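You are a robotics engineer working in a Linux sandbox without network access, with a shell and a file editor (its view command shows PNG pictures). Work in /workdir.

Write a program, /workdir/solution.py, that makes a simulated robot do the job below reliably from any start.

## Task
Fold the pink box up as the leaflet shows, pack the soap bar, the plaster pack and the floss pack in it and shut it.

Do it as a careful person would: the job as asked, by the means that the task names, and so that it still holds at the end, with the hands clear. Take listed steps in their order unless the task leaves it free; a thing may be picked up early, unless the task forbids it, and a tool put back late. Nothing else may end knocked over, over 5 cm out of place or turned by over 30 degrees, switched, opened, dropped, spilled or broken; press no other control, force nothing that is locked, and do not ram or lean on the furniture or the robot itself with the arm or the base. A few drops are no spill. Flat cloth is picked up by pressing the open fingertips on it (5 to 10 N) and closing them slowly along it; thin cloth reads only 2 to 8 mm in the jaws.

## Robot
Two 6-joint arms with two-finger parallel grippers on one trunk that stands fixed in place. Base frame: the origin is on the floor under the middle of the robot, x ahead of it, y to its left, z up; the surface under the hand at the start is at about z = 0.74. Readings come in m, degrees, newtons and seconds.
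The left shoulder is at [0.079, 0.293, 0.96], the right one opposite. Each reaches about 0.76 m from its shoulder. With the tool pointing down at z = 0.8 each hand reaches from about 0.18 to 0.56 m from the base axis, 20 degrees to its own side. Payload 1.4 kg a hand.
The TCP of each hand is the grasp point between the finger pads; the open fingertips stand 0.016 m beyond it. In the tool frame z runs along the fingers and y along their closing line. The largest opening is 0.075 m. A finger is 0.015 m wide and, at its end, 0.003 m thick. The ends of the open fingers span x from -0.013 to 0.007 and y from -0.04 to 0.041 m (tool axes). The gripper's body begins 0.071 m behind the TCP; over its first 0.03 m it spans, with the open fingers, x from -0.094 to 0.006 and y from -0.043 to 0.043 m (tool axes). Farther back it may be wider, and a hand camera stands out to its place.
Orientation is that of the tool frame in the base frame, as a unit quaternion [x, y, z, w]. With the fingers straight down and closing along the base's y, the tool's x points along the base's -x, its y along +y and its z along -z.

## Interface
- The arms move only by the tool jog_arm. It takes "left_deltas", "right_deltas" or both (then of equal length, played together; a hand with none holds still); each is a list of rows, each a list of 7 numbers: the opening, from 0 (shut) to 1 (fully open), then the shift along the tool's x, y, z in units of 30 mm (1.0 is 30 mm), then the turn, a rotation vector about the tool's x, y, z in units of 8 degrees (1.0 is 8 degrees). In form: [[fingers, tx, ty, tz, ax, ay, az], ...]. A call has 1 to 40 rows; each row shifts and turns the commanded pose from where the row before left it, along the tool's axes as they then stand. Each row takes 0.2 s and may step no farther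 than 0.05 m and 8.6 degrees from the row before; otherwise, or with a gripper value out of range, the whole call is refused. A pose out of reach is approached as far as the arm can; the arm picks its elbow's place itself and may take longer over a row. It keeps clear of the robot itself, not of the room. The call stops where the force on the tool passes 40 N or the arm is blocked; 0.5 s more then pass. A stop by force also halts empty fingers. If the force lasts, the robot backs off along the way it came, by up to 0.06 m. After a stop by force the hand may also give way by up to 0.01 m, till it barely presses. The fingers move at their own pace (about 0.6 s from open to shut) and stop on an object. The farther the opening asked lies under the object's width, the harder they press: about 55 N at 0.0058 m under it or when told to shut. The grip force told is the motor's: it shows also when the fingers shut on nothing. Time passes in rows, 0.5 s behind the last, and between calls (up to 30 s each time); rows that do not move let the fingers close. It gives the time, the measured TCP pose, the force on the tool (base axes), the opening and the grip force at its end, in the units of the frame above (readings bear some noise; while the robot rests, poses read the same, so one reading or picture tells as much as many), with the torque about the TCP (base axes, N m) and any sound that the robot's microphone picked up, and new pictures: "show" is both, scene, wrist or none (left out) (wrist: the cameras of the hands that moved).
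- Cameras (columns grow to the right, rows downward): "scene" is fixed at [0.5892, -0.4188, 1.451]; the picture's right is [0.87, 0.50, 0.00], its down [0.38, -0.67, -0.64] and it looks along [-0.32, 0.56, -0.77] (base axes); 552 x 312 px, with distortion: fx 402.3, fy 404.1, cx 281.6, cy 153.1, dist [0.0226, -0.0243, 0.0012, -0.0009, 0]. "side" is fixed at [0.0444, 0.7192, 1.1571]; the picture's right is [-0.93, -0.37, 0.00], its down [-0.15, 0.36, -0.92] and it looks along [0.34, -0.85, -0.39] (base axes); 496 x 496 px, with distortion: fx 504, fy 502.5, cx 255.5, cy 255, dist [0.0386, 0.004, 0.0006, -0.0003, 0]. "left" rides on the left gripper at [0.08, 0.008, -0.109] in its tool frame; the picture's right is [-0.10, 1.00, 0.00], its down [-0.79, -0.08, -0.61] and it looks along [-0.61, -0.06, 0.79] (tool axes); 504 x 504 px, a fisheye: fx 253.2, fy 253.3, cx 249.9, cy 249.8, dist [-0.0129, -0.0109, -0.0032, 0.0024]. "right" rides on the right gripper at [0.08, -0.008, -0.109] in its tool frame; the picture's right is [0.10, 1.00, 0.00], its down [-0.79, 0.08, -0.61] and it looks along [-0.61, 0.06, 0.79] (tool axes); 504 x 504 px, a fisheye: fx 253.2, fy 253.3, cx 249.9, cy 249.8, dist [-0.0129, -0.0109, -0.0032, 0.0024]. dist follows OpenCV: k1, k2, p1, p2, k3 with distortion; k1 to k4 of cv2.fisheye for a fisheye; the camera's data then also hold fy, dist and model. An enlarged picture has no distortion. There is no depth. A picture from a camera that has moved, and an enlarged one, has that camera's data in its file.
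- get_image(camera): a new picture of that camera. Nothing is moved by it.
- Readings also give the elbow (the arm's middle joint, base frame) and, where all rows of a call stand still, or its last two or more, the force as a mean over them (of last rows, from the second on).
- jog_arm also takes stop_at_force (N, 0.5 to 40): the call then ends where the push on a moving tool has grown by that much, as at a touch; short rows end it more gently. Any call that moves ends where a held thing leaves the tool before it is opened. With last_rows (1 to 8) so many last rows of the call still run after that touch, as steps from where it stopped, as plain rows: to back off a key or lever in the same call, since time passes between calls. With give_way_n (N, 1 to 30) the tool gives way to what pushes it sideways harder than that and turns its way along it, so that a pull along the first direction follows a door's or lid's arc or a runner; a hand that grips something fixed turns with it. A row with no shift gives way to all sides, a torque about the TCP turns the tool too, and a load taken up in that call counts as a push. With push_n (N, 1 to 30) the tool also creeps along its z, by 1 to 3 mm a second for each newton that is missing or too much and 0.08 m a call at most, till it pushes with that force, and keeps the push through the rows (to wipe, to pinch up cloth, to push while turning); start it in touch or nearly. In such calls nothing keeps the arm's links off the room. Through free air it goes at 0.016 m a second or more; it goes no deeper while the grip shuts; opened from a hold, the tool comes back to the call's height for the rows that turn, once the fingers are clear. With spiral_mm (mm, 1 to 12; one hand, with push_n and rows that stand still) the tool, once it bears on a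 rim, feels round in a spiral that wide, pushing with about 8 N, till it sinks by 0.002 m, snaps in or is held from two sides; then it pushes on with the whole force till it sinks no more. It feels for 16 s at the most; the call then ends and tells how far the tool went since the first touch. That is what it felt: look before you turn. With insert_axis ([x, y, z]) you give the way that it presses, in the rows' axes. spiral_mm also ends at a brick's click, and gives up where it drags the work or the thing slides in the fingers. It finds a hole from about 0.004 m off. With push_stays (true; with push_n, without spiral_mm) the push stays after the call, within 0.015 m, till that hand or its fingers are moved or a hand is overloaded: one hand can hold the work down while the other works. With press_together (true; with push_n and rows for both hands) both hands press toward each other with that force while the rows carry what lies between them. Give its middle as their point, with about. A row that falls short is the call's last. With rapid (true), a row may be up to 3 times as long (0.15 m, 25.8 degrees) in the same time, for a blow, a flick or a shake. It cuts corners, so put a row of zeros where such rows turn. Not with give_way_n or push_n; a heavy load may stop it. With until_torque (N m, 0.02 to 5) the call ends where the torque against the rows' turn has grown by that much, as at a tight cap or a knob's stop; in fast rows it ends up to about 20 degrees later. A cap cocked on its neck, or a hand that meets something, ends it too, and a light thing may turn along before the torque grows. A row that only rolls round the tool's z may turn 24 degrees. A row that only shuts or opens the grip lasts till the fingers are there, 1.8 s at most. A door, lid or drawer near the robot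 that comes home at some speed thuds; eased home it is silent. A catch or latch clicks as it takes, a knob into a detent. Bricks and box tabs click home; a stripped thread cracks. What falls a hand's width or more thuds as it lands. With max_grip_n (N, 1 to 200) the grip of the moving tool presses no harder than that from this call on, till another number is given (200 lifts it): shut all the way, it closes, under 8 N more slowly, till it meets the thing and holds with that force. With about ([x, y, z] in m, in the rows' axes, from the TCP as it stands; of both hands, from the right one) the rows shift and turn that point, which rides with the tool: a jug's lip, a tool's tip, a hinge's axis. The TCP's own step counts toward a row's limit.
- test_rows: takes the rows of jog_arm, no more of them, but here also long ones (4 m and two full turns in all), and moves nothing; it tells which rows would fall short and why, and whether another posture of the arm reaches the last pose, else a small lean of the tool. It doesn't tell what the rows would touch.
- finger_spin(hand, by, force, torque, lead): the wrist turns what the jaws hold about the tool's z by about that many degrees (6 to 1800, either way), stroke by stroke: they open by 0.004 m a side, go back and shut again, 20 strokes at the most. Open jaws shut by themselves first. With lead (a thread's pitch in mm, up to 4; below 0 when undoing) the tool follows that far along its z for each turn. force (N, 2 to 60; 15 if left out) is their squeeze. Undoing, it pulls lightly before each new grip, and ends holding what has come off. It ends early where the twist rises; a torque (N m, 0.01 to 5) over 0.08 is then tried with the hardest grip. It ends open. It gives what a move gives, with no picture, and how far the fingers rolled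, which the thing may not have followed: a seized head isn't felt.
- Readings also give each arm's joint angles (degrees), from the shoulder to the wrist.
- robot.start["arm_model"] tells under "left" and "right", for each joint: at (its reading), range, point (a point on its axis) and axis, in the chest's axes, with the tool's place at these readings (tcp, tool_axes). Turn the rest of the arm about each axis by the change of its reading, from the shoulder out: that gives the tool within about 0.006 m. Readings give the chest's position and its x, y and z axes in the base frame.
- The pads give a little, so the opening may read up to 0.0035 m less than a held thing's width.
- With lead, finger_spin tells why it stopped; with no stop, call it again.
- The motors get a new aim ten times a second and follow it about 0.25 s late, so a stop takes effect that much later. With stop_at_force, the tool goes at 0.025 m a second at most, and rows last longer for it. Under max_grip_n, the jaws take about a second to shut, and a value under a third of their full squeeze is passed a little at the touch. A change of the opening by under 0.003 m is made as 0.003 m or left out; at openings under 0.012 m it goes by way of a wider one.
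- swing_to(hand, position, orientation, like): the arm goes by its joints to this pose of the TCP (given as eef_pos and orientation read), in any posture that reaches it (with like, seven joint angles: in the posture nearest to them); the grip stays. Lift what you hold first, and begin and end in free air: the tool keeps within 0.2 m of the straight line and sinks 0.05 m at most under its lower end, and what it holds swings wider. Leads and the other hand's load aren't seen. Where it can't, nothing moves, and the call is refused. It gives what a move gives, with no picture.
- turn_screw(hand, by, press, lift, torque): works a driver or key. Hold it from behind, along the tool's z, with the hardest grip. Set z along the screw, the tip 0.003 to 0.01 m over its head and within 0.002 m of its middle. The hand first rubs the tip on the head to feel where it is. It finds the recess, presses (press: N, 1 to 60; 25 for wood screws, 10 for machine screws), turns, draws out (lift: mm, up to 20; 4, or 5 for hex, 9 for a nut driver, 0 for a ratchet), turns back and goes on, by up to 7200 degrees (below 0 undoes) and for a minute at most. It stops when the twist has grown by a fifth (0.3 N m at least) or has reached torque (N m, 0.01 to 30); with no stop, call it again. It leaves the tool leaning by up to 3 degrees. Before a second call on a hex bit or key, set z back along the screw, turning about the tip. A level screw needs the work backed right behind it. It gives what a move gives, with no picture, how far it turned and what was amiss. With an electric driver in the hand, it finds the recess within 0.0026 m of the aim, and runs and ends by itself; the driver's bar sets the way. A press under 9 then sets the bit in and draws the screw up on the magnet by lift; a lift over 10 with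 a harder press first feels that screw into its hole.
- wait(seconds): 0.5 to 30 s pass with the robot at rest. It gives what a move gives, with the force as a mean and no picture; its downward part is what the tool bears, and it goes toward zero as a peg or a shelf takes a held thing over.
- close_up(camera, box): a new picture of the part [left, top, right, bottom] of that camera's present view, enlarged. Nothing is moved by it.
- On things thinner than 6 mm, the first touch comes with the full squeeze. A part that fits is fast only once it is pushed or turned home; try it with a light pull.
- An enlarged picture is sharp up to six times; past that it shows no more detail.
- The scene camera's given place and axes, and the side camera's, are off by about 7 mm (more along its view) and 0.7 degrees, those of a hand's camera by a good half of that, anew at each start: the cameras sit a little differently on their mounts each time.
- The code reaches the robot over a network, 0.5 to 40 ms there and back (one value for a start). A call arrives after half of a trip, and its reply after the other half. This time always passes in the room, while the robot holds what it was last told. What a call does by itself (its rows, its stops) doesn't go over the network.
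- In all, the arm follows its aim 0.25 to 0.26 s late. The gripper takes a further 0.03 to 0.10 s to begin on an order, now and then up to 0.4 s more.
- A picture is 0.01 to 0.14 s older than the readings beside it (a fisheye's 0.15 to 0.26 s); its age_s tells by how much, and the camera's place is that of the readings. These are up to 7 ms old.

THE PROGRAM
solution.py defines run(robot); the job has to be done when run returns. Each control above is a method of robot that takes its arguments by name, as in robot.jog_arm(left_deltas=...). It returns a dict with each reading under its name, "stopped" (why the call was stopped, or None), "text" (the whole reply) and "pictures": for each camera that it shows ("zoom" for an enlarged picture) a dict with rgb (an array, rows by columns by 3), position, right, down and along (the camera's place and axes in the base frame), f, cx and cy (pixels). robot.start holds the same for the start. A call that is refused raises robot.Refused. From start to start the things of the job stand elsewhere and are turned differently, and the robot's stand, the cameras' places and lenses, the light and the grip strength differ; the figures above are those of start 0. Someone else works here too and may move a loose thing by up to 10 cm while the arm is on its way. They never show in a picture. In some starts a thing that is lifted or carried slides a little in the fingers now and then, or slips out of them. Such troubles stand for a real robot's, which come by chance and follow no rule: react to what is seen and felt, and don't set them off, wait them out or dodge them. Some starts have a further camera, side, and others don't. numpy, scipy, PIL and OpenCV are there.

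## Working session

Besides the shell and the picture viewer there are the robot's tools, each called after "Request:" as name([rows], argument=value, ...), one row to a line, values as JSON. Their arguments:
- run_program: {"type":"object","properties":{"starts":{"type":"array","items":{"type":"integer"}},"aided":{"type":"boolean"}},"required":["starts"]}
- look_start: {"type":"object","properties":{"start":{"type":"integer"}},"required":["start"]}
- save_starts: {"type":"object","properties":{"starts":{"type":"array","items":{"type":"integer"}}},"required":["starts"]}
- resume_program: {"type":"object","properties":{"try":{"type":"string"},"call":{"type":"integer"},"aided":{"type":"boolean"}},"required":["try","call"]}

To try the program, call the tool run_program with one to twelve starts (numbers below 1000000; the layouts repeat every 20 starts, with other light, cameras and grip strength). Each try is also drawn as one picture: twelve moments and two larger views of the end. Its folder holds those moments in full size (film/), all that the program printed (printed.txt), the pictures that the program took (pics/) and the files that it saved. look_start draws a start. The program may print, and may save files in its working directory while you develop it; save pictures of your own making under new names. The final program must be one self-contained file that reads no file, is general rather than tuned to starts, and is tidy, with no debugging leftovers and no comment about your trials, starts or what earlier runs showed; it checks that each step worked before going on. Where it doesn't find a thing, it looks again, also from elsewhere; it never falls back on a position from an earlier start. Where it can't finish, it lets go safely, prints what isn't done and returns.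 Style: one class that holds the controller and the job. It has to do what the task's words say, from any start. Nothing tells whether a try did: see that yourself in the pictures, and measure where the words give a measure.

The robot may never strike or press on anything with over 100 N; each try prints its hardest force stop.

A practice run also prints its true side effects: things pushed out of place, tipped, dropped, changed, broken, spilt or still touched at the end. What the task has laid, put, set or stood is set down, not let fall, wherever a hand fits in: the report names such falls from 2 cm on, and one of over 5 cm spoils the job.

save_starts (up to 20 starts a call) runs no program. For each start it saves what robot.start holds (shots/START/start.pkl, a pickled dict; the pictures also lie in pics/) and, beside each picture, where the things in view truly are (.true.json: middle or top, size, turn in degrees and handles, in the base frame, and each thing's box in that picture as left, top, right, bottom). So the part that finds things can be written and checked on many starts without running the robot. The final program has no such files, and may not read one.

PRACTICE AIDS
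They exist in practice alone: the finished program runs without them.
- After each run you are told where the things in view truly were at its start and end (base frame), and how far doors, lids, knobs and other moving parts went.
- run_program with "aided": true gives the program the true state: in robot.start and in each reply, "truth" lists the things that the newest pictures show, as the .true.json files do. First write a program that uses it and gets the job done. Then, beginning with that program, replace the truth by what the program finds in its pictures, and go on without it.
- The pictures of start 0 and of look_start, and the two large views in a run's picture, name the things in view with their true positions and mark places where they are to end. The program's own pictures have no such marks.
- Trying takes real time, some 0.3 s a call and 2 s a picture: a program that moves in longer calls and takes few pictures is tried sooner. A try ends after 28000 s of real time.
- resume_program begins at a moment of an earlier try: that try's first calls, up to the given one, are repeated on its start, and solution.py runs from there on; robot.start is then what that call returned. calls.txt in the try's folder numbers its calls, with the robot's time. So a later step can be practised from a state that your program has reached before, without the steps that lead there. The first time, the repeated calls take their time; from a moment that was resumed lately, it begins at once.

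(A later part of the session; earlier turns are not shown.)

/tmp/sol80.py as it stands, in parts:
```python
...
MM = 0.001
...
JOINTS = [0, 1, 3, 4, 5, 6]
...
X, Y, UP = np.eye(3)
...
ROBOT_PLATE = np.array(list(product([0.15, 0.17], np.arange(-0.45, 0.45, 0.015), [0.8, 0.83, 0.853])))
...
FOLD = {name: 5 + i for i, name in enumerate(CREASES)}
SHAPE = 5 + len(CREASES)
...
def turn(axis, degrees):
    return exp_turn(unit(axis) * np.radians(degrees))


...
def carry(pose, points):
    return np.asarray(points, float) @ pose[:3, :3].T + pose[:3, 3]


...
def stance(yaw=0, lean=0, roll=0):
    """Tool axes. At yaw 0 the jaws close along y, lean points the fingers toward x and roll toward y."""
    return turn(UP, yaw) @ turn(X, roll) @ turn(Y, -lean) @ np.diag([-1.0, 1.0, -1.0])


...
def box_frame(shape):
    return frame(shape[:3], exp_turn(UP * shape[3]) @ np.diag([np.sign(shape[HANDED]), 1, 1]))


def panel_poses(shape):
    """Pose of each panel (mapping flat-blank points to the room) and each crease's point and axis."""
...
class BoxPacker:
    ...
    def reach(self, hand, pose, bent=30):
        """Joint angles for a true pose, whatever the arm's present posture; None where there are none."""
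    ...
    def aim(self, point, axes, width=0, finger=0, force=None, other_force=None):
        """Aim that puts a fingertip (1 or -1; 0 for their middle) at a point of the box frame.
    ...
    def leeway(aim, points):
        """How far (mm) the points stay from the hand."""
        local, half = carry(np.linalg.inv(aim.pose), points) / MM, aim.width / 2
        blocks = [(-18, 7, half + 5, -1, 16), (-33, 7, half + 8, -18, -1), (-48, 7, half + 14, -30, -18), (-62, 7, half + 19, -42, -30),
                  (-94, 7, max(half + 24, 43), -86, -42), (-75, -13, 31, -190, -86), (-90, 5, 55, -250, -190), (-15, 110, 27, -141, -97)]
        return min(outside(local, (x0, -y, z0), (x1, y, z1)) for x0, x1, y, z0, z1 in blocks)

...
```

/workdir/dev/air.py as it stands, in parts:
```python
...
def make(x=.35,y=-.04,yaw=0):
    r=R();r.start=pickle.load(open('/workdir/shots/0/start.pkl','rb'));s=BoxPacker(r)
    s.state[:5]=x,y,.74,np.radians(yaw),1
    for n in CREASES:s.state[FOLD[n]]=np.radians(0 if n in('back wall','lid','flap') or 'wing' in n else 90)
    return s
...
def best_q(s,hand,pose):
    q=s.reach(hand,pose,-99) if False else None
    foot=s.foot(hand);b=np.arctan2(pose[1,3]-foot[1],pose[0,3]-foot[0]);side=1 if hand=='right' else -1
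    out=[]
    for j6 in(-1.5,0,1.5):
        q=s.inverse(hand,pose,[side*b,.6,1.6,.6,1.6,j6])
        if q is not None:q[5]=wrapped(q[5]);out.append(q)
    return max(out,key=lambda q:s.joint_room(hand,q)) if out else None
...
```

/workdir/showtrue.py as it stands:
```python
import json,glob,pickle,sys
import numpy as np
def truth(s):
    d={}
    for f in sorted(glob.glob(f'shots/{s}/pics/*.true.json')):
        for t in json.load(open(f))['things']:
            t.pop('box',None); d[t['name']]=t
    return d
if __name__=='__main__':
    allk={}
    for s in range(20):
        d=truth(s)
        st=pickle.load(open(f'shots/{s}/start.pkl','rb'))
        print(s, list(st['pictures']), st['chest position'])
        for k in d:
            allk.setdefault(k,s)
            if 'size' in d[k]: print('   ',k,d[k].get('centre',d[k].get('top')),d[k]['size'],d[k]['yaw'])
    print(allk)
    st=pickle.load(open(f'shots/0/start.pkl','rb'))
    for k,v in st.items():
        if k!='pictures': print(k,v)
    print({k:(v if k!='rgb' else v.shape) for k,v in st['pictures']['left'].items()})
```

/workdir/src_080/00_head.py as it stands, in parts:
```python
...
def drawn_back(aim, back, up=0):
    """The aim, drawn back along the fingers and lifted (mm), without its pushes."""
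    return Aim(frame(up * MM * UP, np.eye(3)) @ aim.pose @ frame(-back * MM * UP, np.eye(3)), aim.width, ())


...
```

```bash
cd /workdir && cat dev/harness.py dev/full.py dev/fresh.py dev/tail.py dev/m.py; cat dev/air3.py
```

```text
import pickle, time, inspect
np.set_printoptions(precision=1, suppress=True, linewidth=190)
SHORT={'far side':'FS','near side':'NS','far front ear':'ff','near front ear':'nf','far back ear':'fb','near back ear':'nb','front wall':'FW','wall top':'WT','inner wall':'IW','back wall':'BW','lid':'LID','far wing':'fw','near wing':'nw','flap':'FL'}
def truth_name(k,handed):
    f,n=('right','left') if handed>0 else ('left','right')
    return k.replace('far',f).replace('near ',n+' ').replace('wing','lid wing').replace('flap','lid flap')
class Dev(BoxPacker):
    tries=4;verbose=1;cheat=False;finger=0;clicks=0;adrift=set()
    def truth(s,r=None):
        d=s.__dict__.setdefault('known',{})
        d.update({t['name'].replace('pink box ',''):t for t in (r or s.reading).get('truth',[])});return d
    def true_shape(s):
        t=s.truth();b=t.get('pink box');sh=s.state[:SHAPE].copy()
        if b is None or s.mock:return sh
        sh[:2]=b['centre'][:2];sh[3]=np.radians(b['yaw'])
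        for k in SHORT:
            n=truth_name(k,sh[HANDED])
            if n in t:sh[FOLD[k]]=np.radians(t[n]['now'])
        return sh
    @property
    def mock(s): return type(s.robot.r).__name__=='Mock'
    def say(s,tag,*hands):
        if s.mock:return
        t=s.truth();b=t.get('pink box');o='%5.1f #%d %s:'%(s.reading['time'],s.robot.n,tag)
        for h in hands:o+=' %s%s w%.1f g%.0f F%s'%(h[0].upper(),s.fingertip(h,s.finger),s.width(h),s.reading[h+'_grip_force'],np.round(s.reading[h+'_force']).astype(int))
        if b:
            sh=s.true_shape();o+=' box(%.0f %.0f %.1f t%.0f)'%(sh[0]*1000,sh[1]*1000,b['yaw'],b['tilt'])
            o+=' '+' '.join('%s%.0f'%(SHORT[k],np.degrees(sh[FOLD[k]])) for k in SHORT if abs(sh[FOLD[k]])>0.015)
        ex=[l for l in s.reading['text'].split('\n') if not l.startswith(('left_','right_','chest','time','stops so','left joints','right joints','truth'))]
        print(o,*[e[:200] for e in ex])
    def box_from_truth(s):
        t=s.truth(s.robot.start)['pink box'];s.state[:5]=t['centre'][0],t['centre'][1],0.74,np.radians(t['yaw']),np.sign(np.cos(np.radians(t['yaw'])))
    def caller(s):
        own={n for n in dir(Dev) if n in Dev.__dict__}|{'move','move_both','jog','travel','settle','ease','follow','trace'}
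        for f in inspect.stack(0)[2:]:
            if f.function not in own and not f.function.startswith('<'):return f.function
    def jog(s,steps,**k):
        if s.mock:s.robot.r.tag=s.caller()
        q0={h:s.read_joints(h) for h in steps};r=super().jog(steps,**k)
        if not s.mock:
            with open('jogs.pkl','ab') as f:pickle.dump(dict(n=s.robot.n,who=s.caller(),ok=r,q0=q0,steps=steps,reading={k:v for k,v in s.reading.items() if k not in('pictures','text','truth')}),f)
        if s.verbose>1 or not r or 'heard' in s.reading:s.say(s.caller(),*steps)
        return r
    split=False
    def move(s,hand,aims,*a,**k):
        if not s.split:return super().move(hand,aims,*a,**k)
        return all([super(Dev,s).move(hand,[aim],*a,**k) for aim in aims])
    def inspect(s,hand,name,degrees):
        if s.mock:return s.expect(name,degrees,3)
        return super().inspect(hand,name,degrees)
    def fit_view(s,name,view):
        r=super().fit_view(name,view);s.misses.append(round(r*1000));return r
    def look(s,name,view=None):
        if s.mock:return View(s.robot.start['pictures'][name],np.eye(4))
        view=view or BoxPacker.view(s,name);s.misses=[]
        before={k:(v.copy() if hasattr(v,'copy') else v) for k,v in s.__dict__.items() if k in('state','covariance','joints','slack')}
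        t0=s.tool(name)
        try:return super().look(name,view)
        finally:
            sh=s.true_shape();d=s.state[:SHAPE]-sh;d[3]=(d[3]+np.pi)%(2*np.pi)-np.pi
            pickle.dump(dict(before,name=name,picture=view.picture,true=sh,after=s.state.copy(),reading={k:v for k,v in s.reading.items() if k not in('pictures','text')},model=s.model,chest=s.chest,mount=s.mount),open('look_%03d.pkl'%s.robot.n,'wb'))
            if s.verbose:print('   look #%d %s %s: m%s err%s %.1f'%(s.robot.n,name,s.caller(),s.misses,d[:3]*1000,np.degrees(d[3])),*['%s%+.0f'%(SHORT[k],np.degrees(d[FOLD[k]])) for k in SHORT if abs(d[FOLD[k]])>0.035],'hand%s'%((s.tool(name)-t0)[:3,3]*1000))
    TAGS=dict(set_up='cal',fold_sides='sides',fold_ears='ears',fold_front='front',fold_lid='lid',raise_back='back',pack='packed',shut='end')
    def attempt(s,step,*a):
        class W:
            def __eq__(w,o):return step==o
            def __ne__(w,o):return step!=o
            def __call__(w):
                try:step()
                except Exception as e:
                    import traceback;s.say('MISHAP %s %s'%(type(e).__name__,[x.name for x in traceback.extract_tb(e.__traceback__)][1:]));raise
        r=super().attempt(W(),*a)
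        if step.__name__ in('set_up','pack','shut') and r and not s.mock:print(s.goods_err(GOODS))
        if r:s.ckpt(s.TAGS[step.__name__])
        return r
    def find_box(s,creases):
        if s.mock:return
        V=[];v0=s.view;s.view=lambda n:V.append((n,v0(n))) or V[-1][1]
        before={k:(v.copy() if hasattr(v,'copy') else v) for k,v in s.__dict__.items() if k in('state','covariance','joints','slack','model','chest','mount')}
        try:super().find_box(creases)
        finally:del s.view
        sh=s.true_shape();d=s.state[:SHAPE]-sh;pickle.dump(dict(before,V=[(n,v.picture) for n,v in V],true=sh),open('fbox_%03d.pkl'%s.robot.n,'wb'))
        print('   find_box #%d err%s %.1f'%(s.robot.n,d[:3]*1000,(np.degrees(d[3])+180)%360-180),*['%s%+.0f'%(SHORT[k],np.degrees(d[FOLD[k]])) for k in SHORT if abs(d[FOLD[k]])>0.035])
    def crease(s,name):
        super().crease(name);s.say('creased '+name)
    def goods_err(s,names):
        t=s.truth();o=[]
        for g in names:
            p={**s.goods,**s.packed}[g]
            if g in t:o.append('%s(%.0f %.0f %.0f) true(%.0f %.0f %.0f %.0f t%d)'%(g[:4],p[0]*1000,p[1]*1000,np.degrees(p[2]),*np.array(t[g]['centre'])*1000,t[g]['yaw'],t[g]['tilt']))
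        return ' '.join(o)
    def search_good(s,name,views,*a,**k):
        if not s.mock:pickle.dump(dict(v=[tuple(v) for v in views],name=name,a=a,state=s.state,goods=s.goods,T=s.truth()),open('view_%03d.pkl'%s.robot.n,'wb'))
        r=super().search_good(name,views,*a,**k);s.score=r[1];return r
    def sight(s,hand,name,*a):
        r=super().sight(hand,name,*a);print('   sight #%d %s %s sc%.2f %s'%(s.robot.n,s.caller(),r,s.score,s.goods_err([name])));return r
    def shift_box(s,side,place):
        print('   shift to',place*[1000,1000,57.3]);r=super().shift_box(side,place);s.say('shifted');return r
    def drag(s,name,target):
        print('   drag',name,'to',target*[1000,1000,57.3]);return super().drag(name,target)
    def zoom(s,cam,P,w):
        if s.mock:return
        P=carry(box_frame(s.state),np.array(P)*MM);p=s.robot.start['pictures'][cam]
        c=s.camera(cam,p)[0];u=project(p,c,P);k=p['f']*w*MM/((P-c[:3,3])@c[:3,2])/2;H,W=p['rgb'].shape[:2];ky=k*H/W
        return s.robot.close_up(camera=cam,box=[int(max(0,u[0]-k)),int(max(0,u[1]-ky)),int(min(W,u[0]+k)),int(min(H,u[1]+ky))])
    def ckpt(s,tag):
        if s.mock:return
        s.say('CKPT '+tag)
        d={k:v for k,v in s.__dict__.items() if k not in('robot',)};d['start0']=s.robot.start;d['n']=s.robot.n
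        pickle.dump(d,open('ck_%s.pkl'%tag,'wb'))
class Count:
    def __init__(s,r,n=0): s.r=r;s.n=n;s.start=r.start;s.Refused=r.Refused
    def __getattr__(s,k):
        def f(**kw):
            s.n+=1;return getattr(s.r,k)(**kw)
        return f
def fresh(robot,cls=None):
    s=(cls or Dev)(Count(robot))
    if s.mock:robot.bind(s)
    return s
def resume(robot,path,cls=None):
    d=pickle.load(open('/workdir/runs/%s/ck_%s.pkl'%tuple(path.split(':')),'rb'));s=object.__new__(cls or Dev);st=d.pop('start0');n=d.pop('n');s.__dict__.update(d);s.robot=Count(robot,n);s.robot.start=st
    if s.mock:robot.r=dict(s.reading);robot.bind(s)
    return s
def go(s,after=None,until=None):
    L=[x[1:] for x in s.steps()];names=[s.TAGS[f.__name__] for f,_ in L]
    for n,f in list(zip(names,L))[names.index(after)+1 if after else 0:]:
        if not s.attempt(*f,s.tries):print('NOT DONE',n);return
        if n==until:break
    print('DONE')
def auto(robot,*paths):
    for p in paths:
        d=pickle.load(open('/workdir/runs/%s/ck_%s.pkl'%tuple(p.split(':')),'rb'))
        if abs(d['reading']['time']-robot.start['time'])<3 and np.abs(np.subtract(d['reading']['left_eef_pos'],robot.start['left_eef_pos'])).max()<.003:return resume(robot,p)
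    raise SystemExit('no checkpoint %s'%robot.start['time'])
def run(robot):
    s=fresh(robot);s.truth(robot.start);go(s)


_run=run
def run(robot):
    try: _run(robot)
    except Failed as e: print('FAILED',e)
    finally:
        if type(robot).__name__!='Mock': print(' '*2600)
def run(robot):
    s=fresh(robot);s.box_from_truth();T=robot.T
    s.goods={g:np.r_[T[g]['centre'][:2],np.radians(T[g]['yaw'])] for g in GOODS};s.row_end=max(s.top_of(g)[:,0].max() for g in GOODS)
    s.table_edge=round((T['soap bar']['centre'][0]-.35)*20)/20
    def sight(h,n,*a):
        T[n]['centre'][:2]=s.goods[n][:2];T[n]['yaw']=np.degrees(s.goods[n][2]);return True
    s.sight=sight
    for nm in('shift_box','drag','drag_blank'):
        def w(*a,f=getattr(s,nm),nm=nm):
            print(' %s %s(%.0f %.0f %.0f)'%(nm[0].upper(),str(a[0])[:2],*(a[-1]*[1000,1000,57.3])),end='');return f(*a)
        setattr(s,nm,w)
    f0=s.folded;s.folded=lambda n,p:f0(n,p)+[0,0,20*(s.angle(n)>2)]
    wd=s.width;s.width=lambda h:48 if s.opening[h]==0 and s.packing else max(wd(h),1)
    s.packing=False
    def step(f,*a):
        try:f(*a)
        except Failed as e:
            import traceback;print('   FAILED',e,[x.name for x in traceback.extract_tb(e.__traceback__)][1:]);raise
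    step(s.calibrate);step(s.fold_sides);step(s.fold_ears)
    s.wait=lambda t:setattr(s,'clicks',2)
    step(s.fold_front);step(s.fold_lid);step(s.raise_back);s.packing=True;step(s.pack);s.packing=False
    step(s.shut)
import sys;sys.path.insert(0,'/workdir/dev');sys.path.insert(0,'/workdir')
from air import *
from functools import lru_cache
def study(site):
    s=make(*site)
    @lru_cache(None)
    def m(name,psi,b,w):
        sg=1 if name[0]=='f' else -1
        s.state[FOLD['back wall']]=np.radians(b);s.state[FOLD[name]]=np.radians(w)
        pose=grip(s,name,(sg*108,245,0),psi,-sg);s.state[FOLD[name]]=0
        q=best_q(s,'left',pose);p=s.leeway(Aim(pose,30,()),ROBOT_PLATE)
        if q is None:return -90,'-'
        lo,hi=np.array(s.model['left']['range'],float)[JOINTS].T;lo[2]=30;d=np.minimum(np.degrees(q)-lo,hi-np.degrees(q))
        return (d.min(),'J%d'%(d.argmin()+1)) if p-8>d.min() else (p-8,'pl')
    o='%s'%(site,)
    for name in('far wing','near wing'):
        for psis,ws in(((0,10,20),(10,45,80,115)),((45,55),(80,105,130,154))):
            r=max(((min(m(name,p,int(b0+(b1-b0)*k/3),w) for k,w in enumerate(ws)),p,b0,b1) for p in psis for b0 in(30,45,60,75) for b1 in(30,45,60,75)),key=lambda t:min(t[0][0],20)-.03*(abs(t[2]-42)+abs(t[3]-42)))
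            o+='  %s%.0f%s(%d %d>%d)'%(name[0],*r[0],*r[1:])
    return o
if __name__=='__main__':
    from multiprocessing import Pool
    for o in Pool(2).imap(study,[(x,y,a) for x in(.34,.40) for y in(-.11,-.07,-.03) for a in(-5,0,5,10)]):print(o,flush=True)
```

```bash
cd /workdir && cat dev/air.py; cat mock.py | head -120; cat mk20.sh; nproc
```

```text
import sys,pickle,numpy as np
sys.path.insert(0,'/tmp')
from sol80 import *
np.set_printoptions(precision=0,suppress=True,linewidth=220)
class R:pass
def make(x=.35,y=-.04,yaw=0):
    r=R();r.start=pickle.load(open('/workdir/shots/0/start.pkl','rb'));s=BoxPacker(r)
    s.state[:5]=x,y,.74,np.radians(yaw),1
    for n in CREASES:s.state[FOLD[n]]=np.radians(0 if n in('back wall','lid','flap') or 'wing' in n else 90)
    return s
def grip(s,name,pt,psi,flip):
    hinge,out=crease_of(name);along=Y if 'wing' in name else X
    c,sn=polar(psi);z=-(c*along+sn*out);y=flip*UP;ax=np.c_[np.cross(y,z),y,z]
    return panel_poses(s.state)[0][name]@frame((np.array(pt)-ax@TIP)*MM,ax)
def best_q(s,hand,pose):
    q=s.reach(hand,pose,-99) if False else None
    foot=s.foot(hand);b=np.arctan2(pose[1,3]-foot[1],pose[0,3]-foot[0]);side=1 if hand=='right' else -1
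    out=[]
    for j6 in(-1.5,0,1.5):
        q=s.inverse(hand,pose,[side*b,.6,1.6,.6,1.6,j6])
        if q is not None:q[5]=wrapped(q[5]);out.append(q)
    return max(out,key=lambda q:s.joint_room(hand,q)) if out else None
def margins(s,hand,name,pose):
    q=best_q(s,hand,pose);a=Aim(pose,3,())
    pts=s.points_on([n for n in CREASES if n!=name])
    low=min(carry(pose,np.array(list(product(xs,ys,zs)))*MM)[:,2].min() for xs,ys,zs in(((-94,7),(-43,43),(-86,-42)),((73,110),(-27,27),(-141,-97)),((-90,5),(-55,55),(-250,-190))))
    return s.joint_room(hand,q),s.leeway(a,pts)-1.5,min(s.leeway(a,ROBOT_PLATE),(low-.74)/MM),q
if __name__=='__main__':
    s=make()
    for name,sg in(('far wing',1),('near wing',-1)):
        for psi in(-15,0,15,30,45,60,90):
            for flip in(1,-1):
                o=''
                for b in(42,65,88):
                    s.state[FOLD['back wall']]=np.radians(b);o+=' |'
                    for w in range(0,157,13):
                        s.state[FOLD[name]]=np.radians(w);j,l,p,q=margins(s,'left',name,grip(s,name,(sg*108,245,0),psi,flip))
                        o+='j' if j<4 else 'p' if p<8 else 'l' if l<0 else '#'
                s.state[FOLD[name]]=0
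                print(name,'psi %3d flip %2d'%(psi,flip),o)
import pickle,sys,json,glob,numpy as np
from scipy.spatial.transform import Rotation as Rot
from scipy.spatial import ConvexHull
from showtrue import truth
def prism(levels): return np.array([(x,y,z) for z,xs,ys in levels for x in xs for y in ys],float)
def parts(w,sg=1):
    h=w/2;P={}
    for s in(-1,1):
        def lv(z,x0,t,i=0): return (z,(x0,7),(s*(h+i),s*(h+t)))
        P['tip%d'%s]=prism([lv(16,-3,2.5),lv(-18,-33,8)]);P['mid%d'%s]=prism([lv(-18,-33,8),lv(-42,-62,19)]);P['root%d'%s]=prism([lv(-42,-62,19),lv(-54,-94,24),lv(-68,-94,24)])
    P['body']=prism([(z,(-94,6),(-43,43)) for z in(-62,-86)])
    P['motor']=np.array([(-44+31*np.cos(a),31*np.sin(a),z) for a in np.arange(8)*np.pi/4+np.pi/8 for z in(-86,-190)])
    P['stalk']=prism([(z,(-15,80),(sg*8-5,sg*8+5)) for z in(-114,-125)])
    P['cam']=prism([(z,(73,104),(sg*8-13,sg*8+13)) for z in(-103,-135)])
    return P
_c={}
def solid(P):
    H=ConvexHull(P);E={tuple(sorted((s[i],s[(i+1)%3]))) for s in H.simplices for i in range(3)}
    pts=np.concatenate([np.linspace(P[a],P[b],max(2,int(np.linalg.norm(P[a]-P[b])/8))) for a,b in E])
    return pts,np.unique(H.equations.round(4),axis=0)
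def hand(w,sg):
    k=(round(w),sg)
    if k not in _c:_c[k]={n:solid(P) for n,P in parts(round(w),sg).items()}
    return _c[k]
def sd(eq,p): return (p@eq[:,:3].T+eq[:,3]).max(1).min()
class Mock:
    class Refused(Exception): pass
    def __init__(s,n,check=True):
        s.start=pickle.load(open(f'/workdir/shots/{n}/start.pkl','rb'));s.T=truth(n);s.start['truth']=list(s.T.values());s.r=dict(s.start);s.t=0;s.tag='';s.check=check;s.worst={};s.trace=[]
    def bind(s,job): s.job=job;s.P={h:job.command[h] for h in('left','right')};s.q={h:job.read_joints(h) for h in s.P};s.w={h:job.opening[h] for h in s.P}
    def note(s,k,d,lim):
        k=(s.tag,k[0]),k[1]
        if d<lim and d<s.worst.get(k[0],(99,))[0]:s.worst[k[0]]=(d,k[1],s.t)
    def collide(s,moved):
        import solution as S
        G={}
        for h in s.P:
            T=s.job.true_tool(h,s.q[h]).copy();T[:3,3]*=1000;_,pt,ax=s.job.forward(h,s.q[h]);pt=pt*1000
            balls=[(pt[4]+28*ax[4],42),(pt[3],45)]+[(p,35) for p in np.linspace(pt[2],pt[3],7)]
            G[h]=(T,np.linalg.inv(T),hand(s.w[h],1 if h=='left' else -1),balls)
        W={h:{n:S.carry(G[h][0],v[0]) for n,v in G[h][2].items()} for h in G}
        for a,b in(('left','right'),('right','left')):
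            allp=S.carry(G[a][1],np.concatenate(list(W[b].values())))
            for n,(p,eq) in G[a][2].items():
                s.note(('hands',a+n),sd(eq,allp),30)
                for c,r in G[b][3]:s.note(('hands',a+n+'-arm'),np.linalg.norm(W[a][n]-c,axis=1).min()-r,30)
            for c,r in G[a][3]:
                for c2,r2 in G[b][3]:s.note(('hands','arms'),np.linalg.norm(c-c2)-r-r2,30)
        poses,_=S.panel_poses(s.job.state)
        for h in moved:
            for n,p in W[h].items():
                s.note(('plate',h+n),np.maximum.reduce([p[:,0]-170,np.abs(p[:,1])-450,800-p[:,2],p[:,2]-853]).min(),8)
                if not n.startswith('tip'):s.note(('table',h+n),p[:,2].min()-740,8)
                for k,t in s.T.items():
                    if 'size' in t and not k.startswith('pink box') and 'centre' in t:
                        l=np.abs((p-np.array(t['centre'])*1000)@S.turn(S.UP,t['yaw']))-np.array(t['size'])*500
                        s.note((k,h+n),l.max(1).min(),3)
            for k,T in poses.items():
                if k not in _c:
                    o=S.outline(k);g=np.stack(np.meshgrid(*[np.linspace(o[:,i].min(),o[:,i].max(),14) for i in(0,1)],[0]),-1).reshape(-1,3);_c[k]=g[S.on_panel(k,g,1e-4)]
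                p=S.carry(G[h][1],S.carry(T,_c[k])*1000)
                for n,(_,eq) in G[h][2].items():
                    if not n.startswith('tip'):s.note((k,h+n),sd(eq,p)-1.5,2)
    def report(s):
        for (tag,k),(d,n,t) in s.worst.items():print('  near: t=%.0f %s: %s / %s %.0f'%(t,tag,k,n,d))
    def jog_arm(s,left_deltas=None,right_deltas=None,**k):
        import solution as S
        r=dict(s.r);r['pictures']={};D={h:v for h,v in(('left',left_deltas),('right',right_deltas)) if v}
        for i in range(len(next(iter(D.values())))):
            for h in D:
                w=D[h][i]
                assert np.linalg.norm(w[1:4])*.03<=0.05 and np.linalg.norm(w[4:])*8<=8.6 and 0<=w[0]<=1,w
                s.P[h]=s.P[h]@S.nudge(np.r_[np.array(w[1:4])*.03,np.radians(w[4:])*8]);q=s.job.inverse(h,s.P[h],s.q[h])
                if s.job.joint_room(h,q)<0: print('MOCK: limit',s.tag,h,s.P[h][:3,3]*1000,None if q is None else np.degrees(q))
                if q is not None:s.q[h]=q
                if not(k.get('max_grip_n',200)<200 or s.__dict__.get('hold'+h)):s.w[h]=w[0]*75
                if 'max_grip_n' in k:
                    s.__dict__['hold'+h]=k['max_grip_n']<200
                    s.w[h]=s.w[h]-8 if k['max_grip_n']<200 else w[0]*75
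                r[h+'_width']=s.w[h]/1000
            s.t+=.2
            if s.check:s.collide(D)
        for h in D:r[h+'_eef_pos']=s.P[h][:3,3].tolist();r[h+'_orientation']=Rot.from_matrix(s.P[h][:3,:3]).as_quat().tolist();r[h+'_joint angles']=np.insert(np.degrees(s.q[h]),2,0).tolist()
        s.t+=.5;r['time']=s.t;r['stopped']=None;s.r=r;return r
    def swing_to(s,hand,position,orientation,like):
        import solution as S
        h=hand;s.P[h]=S.frame(position,Rot.from_quat(orientation).as_matrix());s.q[h]=np.radians(like)[S.JOINTS];r=dict(s.r)
        r[h+'_eef_pos']=position;r[h+'_orientation']=orientation;r[h+'_joint angles']=like;s.r=r;return r
    def wait(s,seconds): s.t+=seconds;return s.r
    def get_image(s,camera):
        p=dict(s.start['pictures'][camera]);p['rgb']=p['rgb']*0+100;return {'pictures':{camera:p},'text':'','stopped':None}
    def close_up(s,camera,box): return {'pictures':{'zoom':s.get_image(camera)['pictures'][camera]}}
def job(n,cls='Dev'):
    import solution as S
    return S.fresh(Mock(n),getattr(S,cls))
if __name__=='__main__':
    import solution as S
    S.COMPLIANCE=S.COMPLIANCE*0
    for a in sys.argv[1:]:
        if a=='-':continue
        m=Mock(int(a),'-' not in sys.argv);print('start',a);S.run(m);m.report();print('  mock time %.0f'%m.t)
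#!/bin/bash
cd /workdir; ./mk.sh dev/m.py && (python3 mock.py $1 0 1 2 3 4 5 6 7 8 9 > /tmp/m1.txt 2>&1 & python3 mock.py $1 10 11 12 13 14 15 16 17 18 19 > /tmp/m2.txt 2>&1; wait); cat /tmp/m1.txt /tmp/m2.txt | sed 's/  near:.*//' | grep -v '^FAILED\|^$' | tr -d '\n' | sed 's/start /\n/g; s/  */ /g' | cut -c1-330
2
```

```bash
cd /workdir && sed -n 154,201p src/20_see.py; ls runs/078_start89 | head -30 | tr '\n' ' '; for r in 81 82 84 86 88 89 90 91 93 96 98 99; do W=120 ./lg.sh 078_start$r | grep 'CKPT front' | cut -c1-60 | sed "s/^/$r /"; done
```

```text
        self.covariance = (self.covariance + self.covariance.T) / 2

    def view(self, name):
        """A picture taken at rest, and the true pose of its camera."""
        self.wait(0.5)
        return self.placed(name, self.robot.get_image(camera=name)["pictures"][name])

    def placed(self, name, picture):
        return View(picture, self.camera(name, picture)[0])

    def fit_view(self, name, view):
        """Fit the box to a view. Returns the misfit that is left."""
        self.fit_picture(name, view.picture)
        return misfit(self.placed(name, view.picture), self.state).sum()

    def look(self, hand, view=None):
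        """Learn from a hand's camera how the box stands. Fails if it has been moved, so that the step begins anew."""
        view = view or self.view(hand)
        before = self.state.copy(), self.covariance.copy()
        miss = self.fit_view(hand, view)
        if miss > 0.04:
            fitted, self.state, self.covariance = (self.state, self.covariance), before[0].copy(), before[1].copy()
            self.search_box([view])
            if self.fit_view(hand, view) > 0.8 * miss:
                self.state, self.covariance = fitted if miss < 0.25 else before
            if miss >= 0.25 or np.linalg.norm(self.state[:2] - before[0][:2]) > 20 * MM:
                raise Failed("the box is not where it was")
        return self.placed(hand, view.picture)

    def choose_angles(self, names, views):
        """Take these creases to stand as they are believed to, unless other angles fit the views clearly better."""
        def cost(angles):
            for name, degrees in zip(names, angles):
                self.expect(name, degrees, 8)
            return np.mean([misfit(view, self.state).sum() for view in views]) + 0.006 * (angles != believed)

        believed = tuple(map(self.angle, names))
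        cost(min([believed, *product((0, 20, 40, 60, 80, 95), repeat=len(names))], key=cost))

    def inspect(self, hand, name, degrees):
        """Look whether a crease stands at about these degrees or has sprung back, and measure it."""
        view = self.view(hand)
        self.expect(name, degrees, 8)
        self.unsettle(2, 1)
        self.fit_picture(hand, view.picture)
        self.choose_angles([name], [self.placed(hand, view.picture)])
        self.unsettle(2, 1)
        self.look(hand, view)
calls.txt ck_back.pkl ck_cal.pkl ck_ears.pkl ck_end.pkl ck_front.pkl ck_lid.pkl ck_packed.pkl ck_sides.pkl film film.png jogs.pkl look_011.pkl look_014.pkl look_017.pkl look_020.pkl look_023.pkl look_027.pkl look_030.pkl look_033.pkl look_036.pkl look_039.pkl look_045.pkl look_048.pkl look_052.pkl look_055.pkl look_059.pkl look_077.pkl look_080.pkl look_100.pkl 81 633.0 #411 CKPT front: box(359 17 176.0 t0) fb94 nb93 
82 625.1 #408 CKPT front: box(378 -25 0.0 t0) fb94 nb92 
84 679.5 #438 CKPT front: box(408 -26 -2.0 t0) fb95 nb94 
86 621.5 #404 CKPT front: box(353 -23 6.0 t0) fb93 nb94 
88 609.5 #388 CKPT front: box(371 -22 -4.0 t0) fb95 nb92 
89 587.9 #389 CKPT front: box(367 -29 -2.0 t0) fb95 nb91 
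91 723.4 #472 CKPT front: box(392 -17 2.0 t0) fb94 nb92 FW90 WT
93 676.2 #429 CKPT front: box(393 3 5.0 t0) fb94 nb93 
96 654.3 #419 CKPT front: box(358 -23 -1.0 t0) fb94 nb93 
98 602.3 #384 CKPT front: box(377 -17 4.0 t0) fb94 nb94 
99 632.8 #413 CKPT front: box(351 -4 8.0 t0) fb92 nb94 
```

```bash
cd /workdir && cp fallback_081.py /tmp/sol80.py && cat > dev/air4.py <<'E'
import sys;sys.path.insert(0,'/workdir/dev');sys.path.insert(0,'/workdir')
from air import *
def pose(s,name,slant,b,w):
    sh=s.state[:SHAPE].copy();sh[FOLD['back wall']],sh[FOLD[name]]=np.radians([b,w])
    p=np.linalg.inv(box_frame(sh))@panel_poses(sh)[0][name]
    pt={'far wing':(108,245,0),'near wing':(-108,245,0),'flap':(0,303,0)}[name]
    ax=turn(UP,slant)@stance(0,0,-90)@turn(UP,180*(name=='near wing'))
    return s.aim(carry(p,np.array(pt)*MM)/MM,p[:3,:3]@ax,30)
def cell(s,*a):
    A=pose(s,*a);q=best_q(s,'left',A.pose);p=s.leeway(A,ROBOT_PLATE)
    if q is None:return '   --'
    lo,hi=np.array(s.model['left']['range'],float)[JOINTS].T;lo[2]=30;d=np.minimum(np.degrees(q)-lo,hi-np.degrees(q))
    r=s.reach('left',A.pose)
    if p-8<min(d.min(),15):return '%4.0fp'%(p-8)
    return '    .' if d.min()>15 and r is not None else '%4.0f%s'%(d.min(),'?' if r is None and d.min()>3 else 'abcdef'[d.argmin()])
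if __name__=='__main__':
    s=make(*map(float,sys.argv[1:4]));print(np.array(s.model['left']['range'])[JOINTS].tolist())
    for name,sl,ws in(('far wing',0,(0,40,80,115)),('far wing',-15,(0,40,80,115)),('far wing',-50,(65,95,125,154)),('near wing',0,(0,40,80,115)),('near wing',15,(0,40,80,115)),('near wing',30,(0,40,80,115)),('near wing',50,(65,95,125,154)),('flap',20,(0,40,80,110))):
        print('%9s %3d'%(name,sl),' |'.join(' b%d'%b+''.join(cell(s,name,sl,b,w) for w in ws) for b in(25,42,60,80)))
E
for a in ".35 -.04 0" ".35 -.08 7" ".40 -.08 10"; do echo $a; python3 dev/air4.py $a; done
```

```text
.35 -.04 0
[[-148.0, 173.0], [-88.0, 118.0], [2.0, 175.0], [-88.0, 88.0], [2.0, 178.0], [-118.0, 118.0]]
 far wing   0  b25    .    .    .  -8f | b42    .    .    .  14f | b60    .    .    .    . | b80   7d   4d  12d    .
 far wing -15  b25   --   9d    .  13f | b42  -2d  11d    .    . | b60  -7d  -2d    .    . | b80   --   --   --    .
 far wing -50  b25   4d    .    .  10c | b42   --    .    .  13f | b60   --   1d    .  14f | b80   --   --  10d    .
near wing   0  b25 -28p -50f   1f    . | b42 -61f  -4f    .    . | b60 -26f    .    .    . | b80  -6f    .    .    .
near wing  15  b25 -40f -10f    .    . | b42 -34f  13c    .    . | b60  -9f    .    .    . | b80   4f    .    .  12d
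near wing  30  b25 -30f -11p    .    . | b42 -21p  11p    .    . | b60   6f    .    .    . | b80  13f    .   6d  -8d
near wing  50  b25  14p    .    .  -0d | b42    .    .  11d  -4d | b60    .   8d  -6d -14d | b80  -2d -26d   --   --
     flap  20  b25  14p    .    .    . | b42    .    .    .  -3d | b60    .    .  -8d -49d | b80    .  -4d   --   --
.35 -.08 7
[[-148.0, 173.0], [-88.0, 118.0], [2.0, 175.0], [-88.0, 88.0], [2.0, 178.0], [-118.0, 118.0]]
 far wing   0  b25    .    .    .    . | b42    .    .    .    . | b60    .    .    .    . | b80  12d   5c  11d    .
 far wing -15  b25    .    .    .    . | b42    .    .    .    . | b60  13d  10d    .    . | b80   --   --   --   8d
 far wing -50  b25  15d    .    .  10c | b42 -10d    .    .    . | b60   -- -10d    .    . | b80   --   -- -15d    .
near wing   0  b25 -36f -19p   5c  -8p | b42 -10f  11c    .  13p | b60   2f    .    .    . | b80  10f    .    .    .
near wing  15  b25-118d -21p  10p   1p | b42 -11p  10p    .    . | b60   8p    .    .    . | b80    .    .  13d   7d
near wing  30  b25-107d -14p  11p  14p | b42 -15p   7p    .    . | b60   8p    .    .    . | b80    .    .  -6d -20d
near wing  50  b25   3p    .    .  12d | b42    .    .    .   5d | b60    .   1d  -9d -10d | b80 -22d   --   --   --
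     flap  20  b25 -14p    .    .  13p | b42    .    .    . -20d | b60    .    . -25d   -- | b80    . -24d   --   --
.40 -.08 10
[[-148.0, 173.0], [-88.0, 118.0], [2.0, 175.0], [-88.0, 88.0], [2.0, 178.0], [-118.0, 118.0]]
 far wing   0  b25    .    .    .    . | b42    .    .    .    . | b60    .    .    .    . | b80   --   --   --  12d
 far wing -15  b25    .    .    .    . | b42    .    .    .    . | b60   2d   --    .    . | b80   --   --   --   --
 far wing -50  b25   7d    .    .    . | b42   --    .    .    . | b60   --   --    .    . | b80   --   --   --    .
near wing   0  b25 -29p  -1p  11c  11p | b42 -11f    .    .    . | b60  -1f    .    .    . | b80   7f    .    .    .
near wing  15  b25 -83d  -5c    .    . | b42 -15p    .    .    . | b60  11f    .    .    . | b80  15f    .   9d  -0d
near wing  30  b25 -88d  -8p    .    . | b42 -28p    .    .    . | b60   2p    .    .  14d | b80    .    . -16d   --
near wing  50  b25    .    .    .   7d | b42    .    .  10d  -1d | b60    .  -5d -20d -21d | b80   --   --   --   --
     flap  20  b25  -2p    .    .  13d | b42    .    .  12d -29d | b60    .    .   --   -- | b80    .   --   --   --
```

```bash
cd /workdir && cat > dev/air5.py <<'E'
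import sys;sys.path.insert(0,'/workdir/dev');sys.path.insert(0,'/workdir')
from air4 import *
from functools import lru_cache
def study(site):
    s=make(*site)
    @lru_cache(None)
    def m(name,sl,b,w,back=0):
        A=drawn_back(pose(s,name,sl,b,w),back)._replace(width=60 if back else 3);q=s.reach('left',A.pose,-99) if 0 else best_q(s,'left',A.pose);p=s.leeway(A,ROBOT_PLATE)
        if q is None:return -90,'-'
        lo,hi=np.array(s.model['left']['range'],float)[JOINTS].T;lo[2]=30;d=np.minimum(np.degrees(q)-lo,hi-np.degrees(q))
        return (d.min(),'abcdef'[d.argmin()]) if p-8>d.min() else (p-8,'p')
    o='%-19s'%(site,)
    for name,sls,first,top in(('far wing',(0,-10,-20),0,115),('far wing',(-48,),68,153),('near wing',(0,10,20),0,115),('near wing',(48,),68,153),('flap',(0,10,20),0,108)):
        def room(sl,lead,b1):
            rest=int(.65*(top-10))
            return min([m(name,sl,42,first+lead,45),m(name,sl,42,max(rest,first+lead),45)]+[m(name,sl,int(42+(b1-42)*k/3),int(first+lead+(top-first-lead)*k/3)) for k in range(4)])
        r=max(((room(*c),*c) for c in product(sls,(0,20,40),(28,42,56))),key=lambda t:min(t[0][0],15)-.05*(t[2]+abs(t[3]-42)))
        o+=' %s%3.0f%s(%3d +%2d %d)'%(name[:2],*r[0],*r[1:])
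    return o
if __name__=='__main__':
    from multiprocessing import Pool
    for o in Pool(2).imap(study,[(x,y,a) for x,As in((.335,(0,4,8)),(.36,(4,8,12)),(.40,(8,12,16,20))) for y in(-.10,-.07,-.04) for a in As]):print(o,flush=True)
E
time python3 dev/air5.py
```

```text
(0.335, -0.1, 0)    fa 29f(  0 + 0 42) fa 22f(-48 +40 42) ne 16c( 20 +40 42) ne  7d( 48 + 0 28) fl 16d( 20 + 0 28)
(0.335, -0.1, 4)    fa 35f(  0 + 0 42) fa 28c(-48 +40 42) ne 13p( 20 +40 42) ne 14d( 48 + 0 28) fl 12d( 20 + 0 28)
(0.335, -0.1, 8)    fa 41e(  0 + 0 42) fa 28c(-48 +40 42) ne 10p( 20 +40 42) ne 20d( 48 + 0 28) fl  8d( 20 + 0 28)
(0.335, -0.07, 0)   fa 22f(  0 + 0 42) fa 19f(-48 +40 42) ne 13c( 10 +40 42) ne  6d( 48 + 0 28) fl 21p( 20 + 0 28)
(0.335, -0.07, 4)   fa 28f(  0 + 0 42) fa 23c(-48 +40 42) ne 12c( 20 +40 42) ne 12d( 48 + 0 28) fl 12p( 20 + 0 28)
(0.335, -0.07, 8)   fa 34f(  0 + 0 42) fa 22c(-48 +40 42) ne 10p( 20 +40 42) ne 18d( 48 + 0 28) fl 10p( 20 + 0 28)
(0.335, -0.04, 0)   fa 15f(  0 + 0 42) fa 15f(-48 +40 42) ne 11c( 20 +40 42) ne  5d( 48 + 0 28) fl 17d( 10 + 0 28)
(0.335, -0.04, 4)   fa 21f(  0 + 0 42) fa 14d(-48 +20 42) ne 10c( 20 +40 42) ne 10d( 48 + 0 28) fl 14d( 10 + 0 28)
(0.335, -0.04, 8)   fa 26f(  0 + 0 42) fa 16d(-48 +20 42) ne 10p( 20 +40 42) ne 15d( 48 + 0 28) fl 12d( 10 + 0 28)
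(0.36, -0.1, 4)     fa 33f(  0 + 0 42) fa 25f(-48 +40 42) ne 16c(  0 +40 42) ne  9d( 48 + 0 28) fl 12d( 20 + 0 28)
(0.36, -0.1, 8)     fa 39f(  0 + 0 42) fa 31f(-48 +40 42) ne 15c( 10 +40 42) ne 15d( 48 + 0 28) fl  8d( 20 + 0 28)
(0.36, -0.1, 12)    fa 42e(  0 + 0 42) fa 31d(-48 +40 42) ne 13p( 20 +40 42) ne 21d( 48 + 0 28) fl  4d( 20 + 0 28)
(0.36, -0.07, 4)    fa 27f(  0 + 0 42) fa 21f(-48 +40 42) ne 15c( 20 +40 42) ne  7d( 48 + 0 28) fl 18d( 20 + 0 28)
(0.36, -0.07, 8)    fa 33f(  0 + 0 42) fa 26c(-48 +40 42) ne 15c( 20 +40 42) ne 13d( 48 + 0 28) fl 14d( 20 + 0 28)
(0.36, -0.07, 12)   fa 39f(  0 + 0 42) fa 26c(-48 +40 42) ne 13p( 20 +40 42) ne 20d( 48 + 0 28) fl 10d( 20 + 0 28)
(0.36, -0.04, 4)    fa 20f(  0 + 0 42) fa 17f(-48 +40 42) ne 12f( 10 +40 42) ne  6d( 48 + 0 28) fl 24d( 20 + 0 28)
(0.36, -0.04, 8)    fa 26f(  0 + 0 42) fa 21c(-48 +40 42) ne 11c( 20 +40 42) ne 11d( 48 + 0 28) fl 20d( 20 + 0 28)
(0.36, -0.04, 12)   fa 32f(  0 + 0 42) fa 15d(-48 +20 42) ne 12c( 20 +40 42) ne 17d( 48 + 0 28) fl 14p( 20 + 0 28)
(0.4, -0.1, 8)      fa 37f(  0 + 0 42) fa 26f(-48 +40 42) ne 20c(  0 +40 42) ne  7d( 48 + 0 28) fl  6d( 20 + 0 28)
(0.4, -0.1, 12)     fa 42e(  0 + 0 42) fa 28d(-48 +40 42) ne 16p(  0 +40 42) ne 15d( 48 + 0 28) fl  2d( 20 + 0 28)
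(0.4, -0.1, 16)     fa 42e(  0 + 0 42) fa 28d(-48 +40 42) ne 20c( 10 +40 42) ne 19d( 48 + 0 28) fl -1d( 20 + 0 28)
(0.4, -0.1, 20)     fa 44e(  0 + 0 42) fa 28d(-48 +40 42) ne 16p( 10 +40 42) ne 18d( 48 + 0 42) fl -4d( 20 + 0 28)
(0.4, -0.07, 8)     fa 31f(  0 + 0 42) fa 23f(-48 +40 42) ne 17c( 10 +40 42) ne  5d( 48 + 0 28) fl 13d( 20 + 0 28)
(0.4, -0.07, 12)    fa 37f(  0 + 0 42) fa 28f(-48 +40 42) ne 16c( 10 +40 42) ne 12d( 48 + 0 28) fl  9d( 20 + 0 28)
(0.4, -0.07, 16)    fa 41e(  0 + 0 42) fa 31d(-48 +40 42) ne 16c( 10 +40 42) ne 19d( 48 + 0 28) fl  5d( 20 + 0 28)
(0.4, -0.07, 20)    fa 42e(  0 + 0 42) fa 30d(-48 +40 42) ne 16p( 10 +40 42) ne 17d( 48 + 0 42) fl  2d( 20 + 0 28)
(0.4, -0.04, 8)     fa 24f(  0 + 0 42) fa 19f(-48 +40 42) ne 16c( 10 +40 42) ne  4d( 48 + 0 28) fl 19d( 20 + 0 28)
(0.4, -0.04, 12)    fa 30f(  0 + 0 42) fa 24f(-48 +40 42) ne 15c( 20 +40 42) ne 10d( 48 + 0 28) fl 15d( 20 + 0 28)
(0.4, -0.04, 16)    fa 36f(  0 + 0 42) fa 27c(-48 +40 42) ne 16c( 20 +40 42) ne 16d( 48 + 0 28) fl 11d( 20 + 0 28)
(0.4, -0.04, 20)    fa 41e(  0 + 0 42) fa 27c(-48 +40 42) ne 16p( 20 +40 42) ne 15d( 48 + 0 42) fl  7d( 20 + 0 28)
real	0m38.396s
user	1m15.540s
sys	0m0.120s
```

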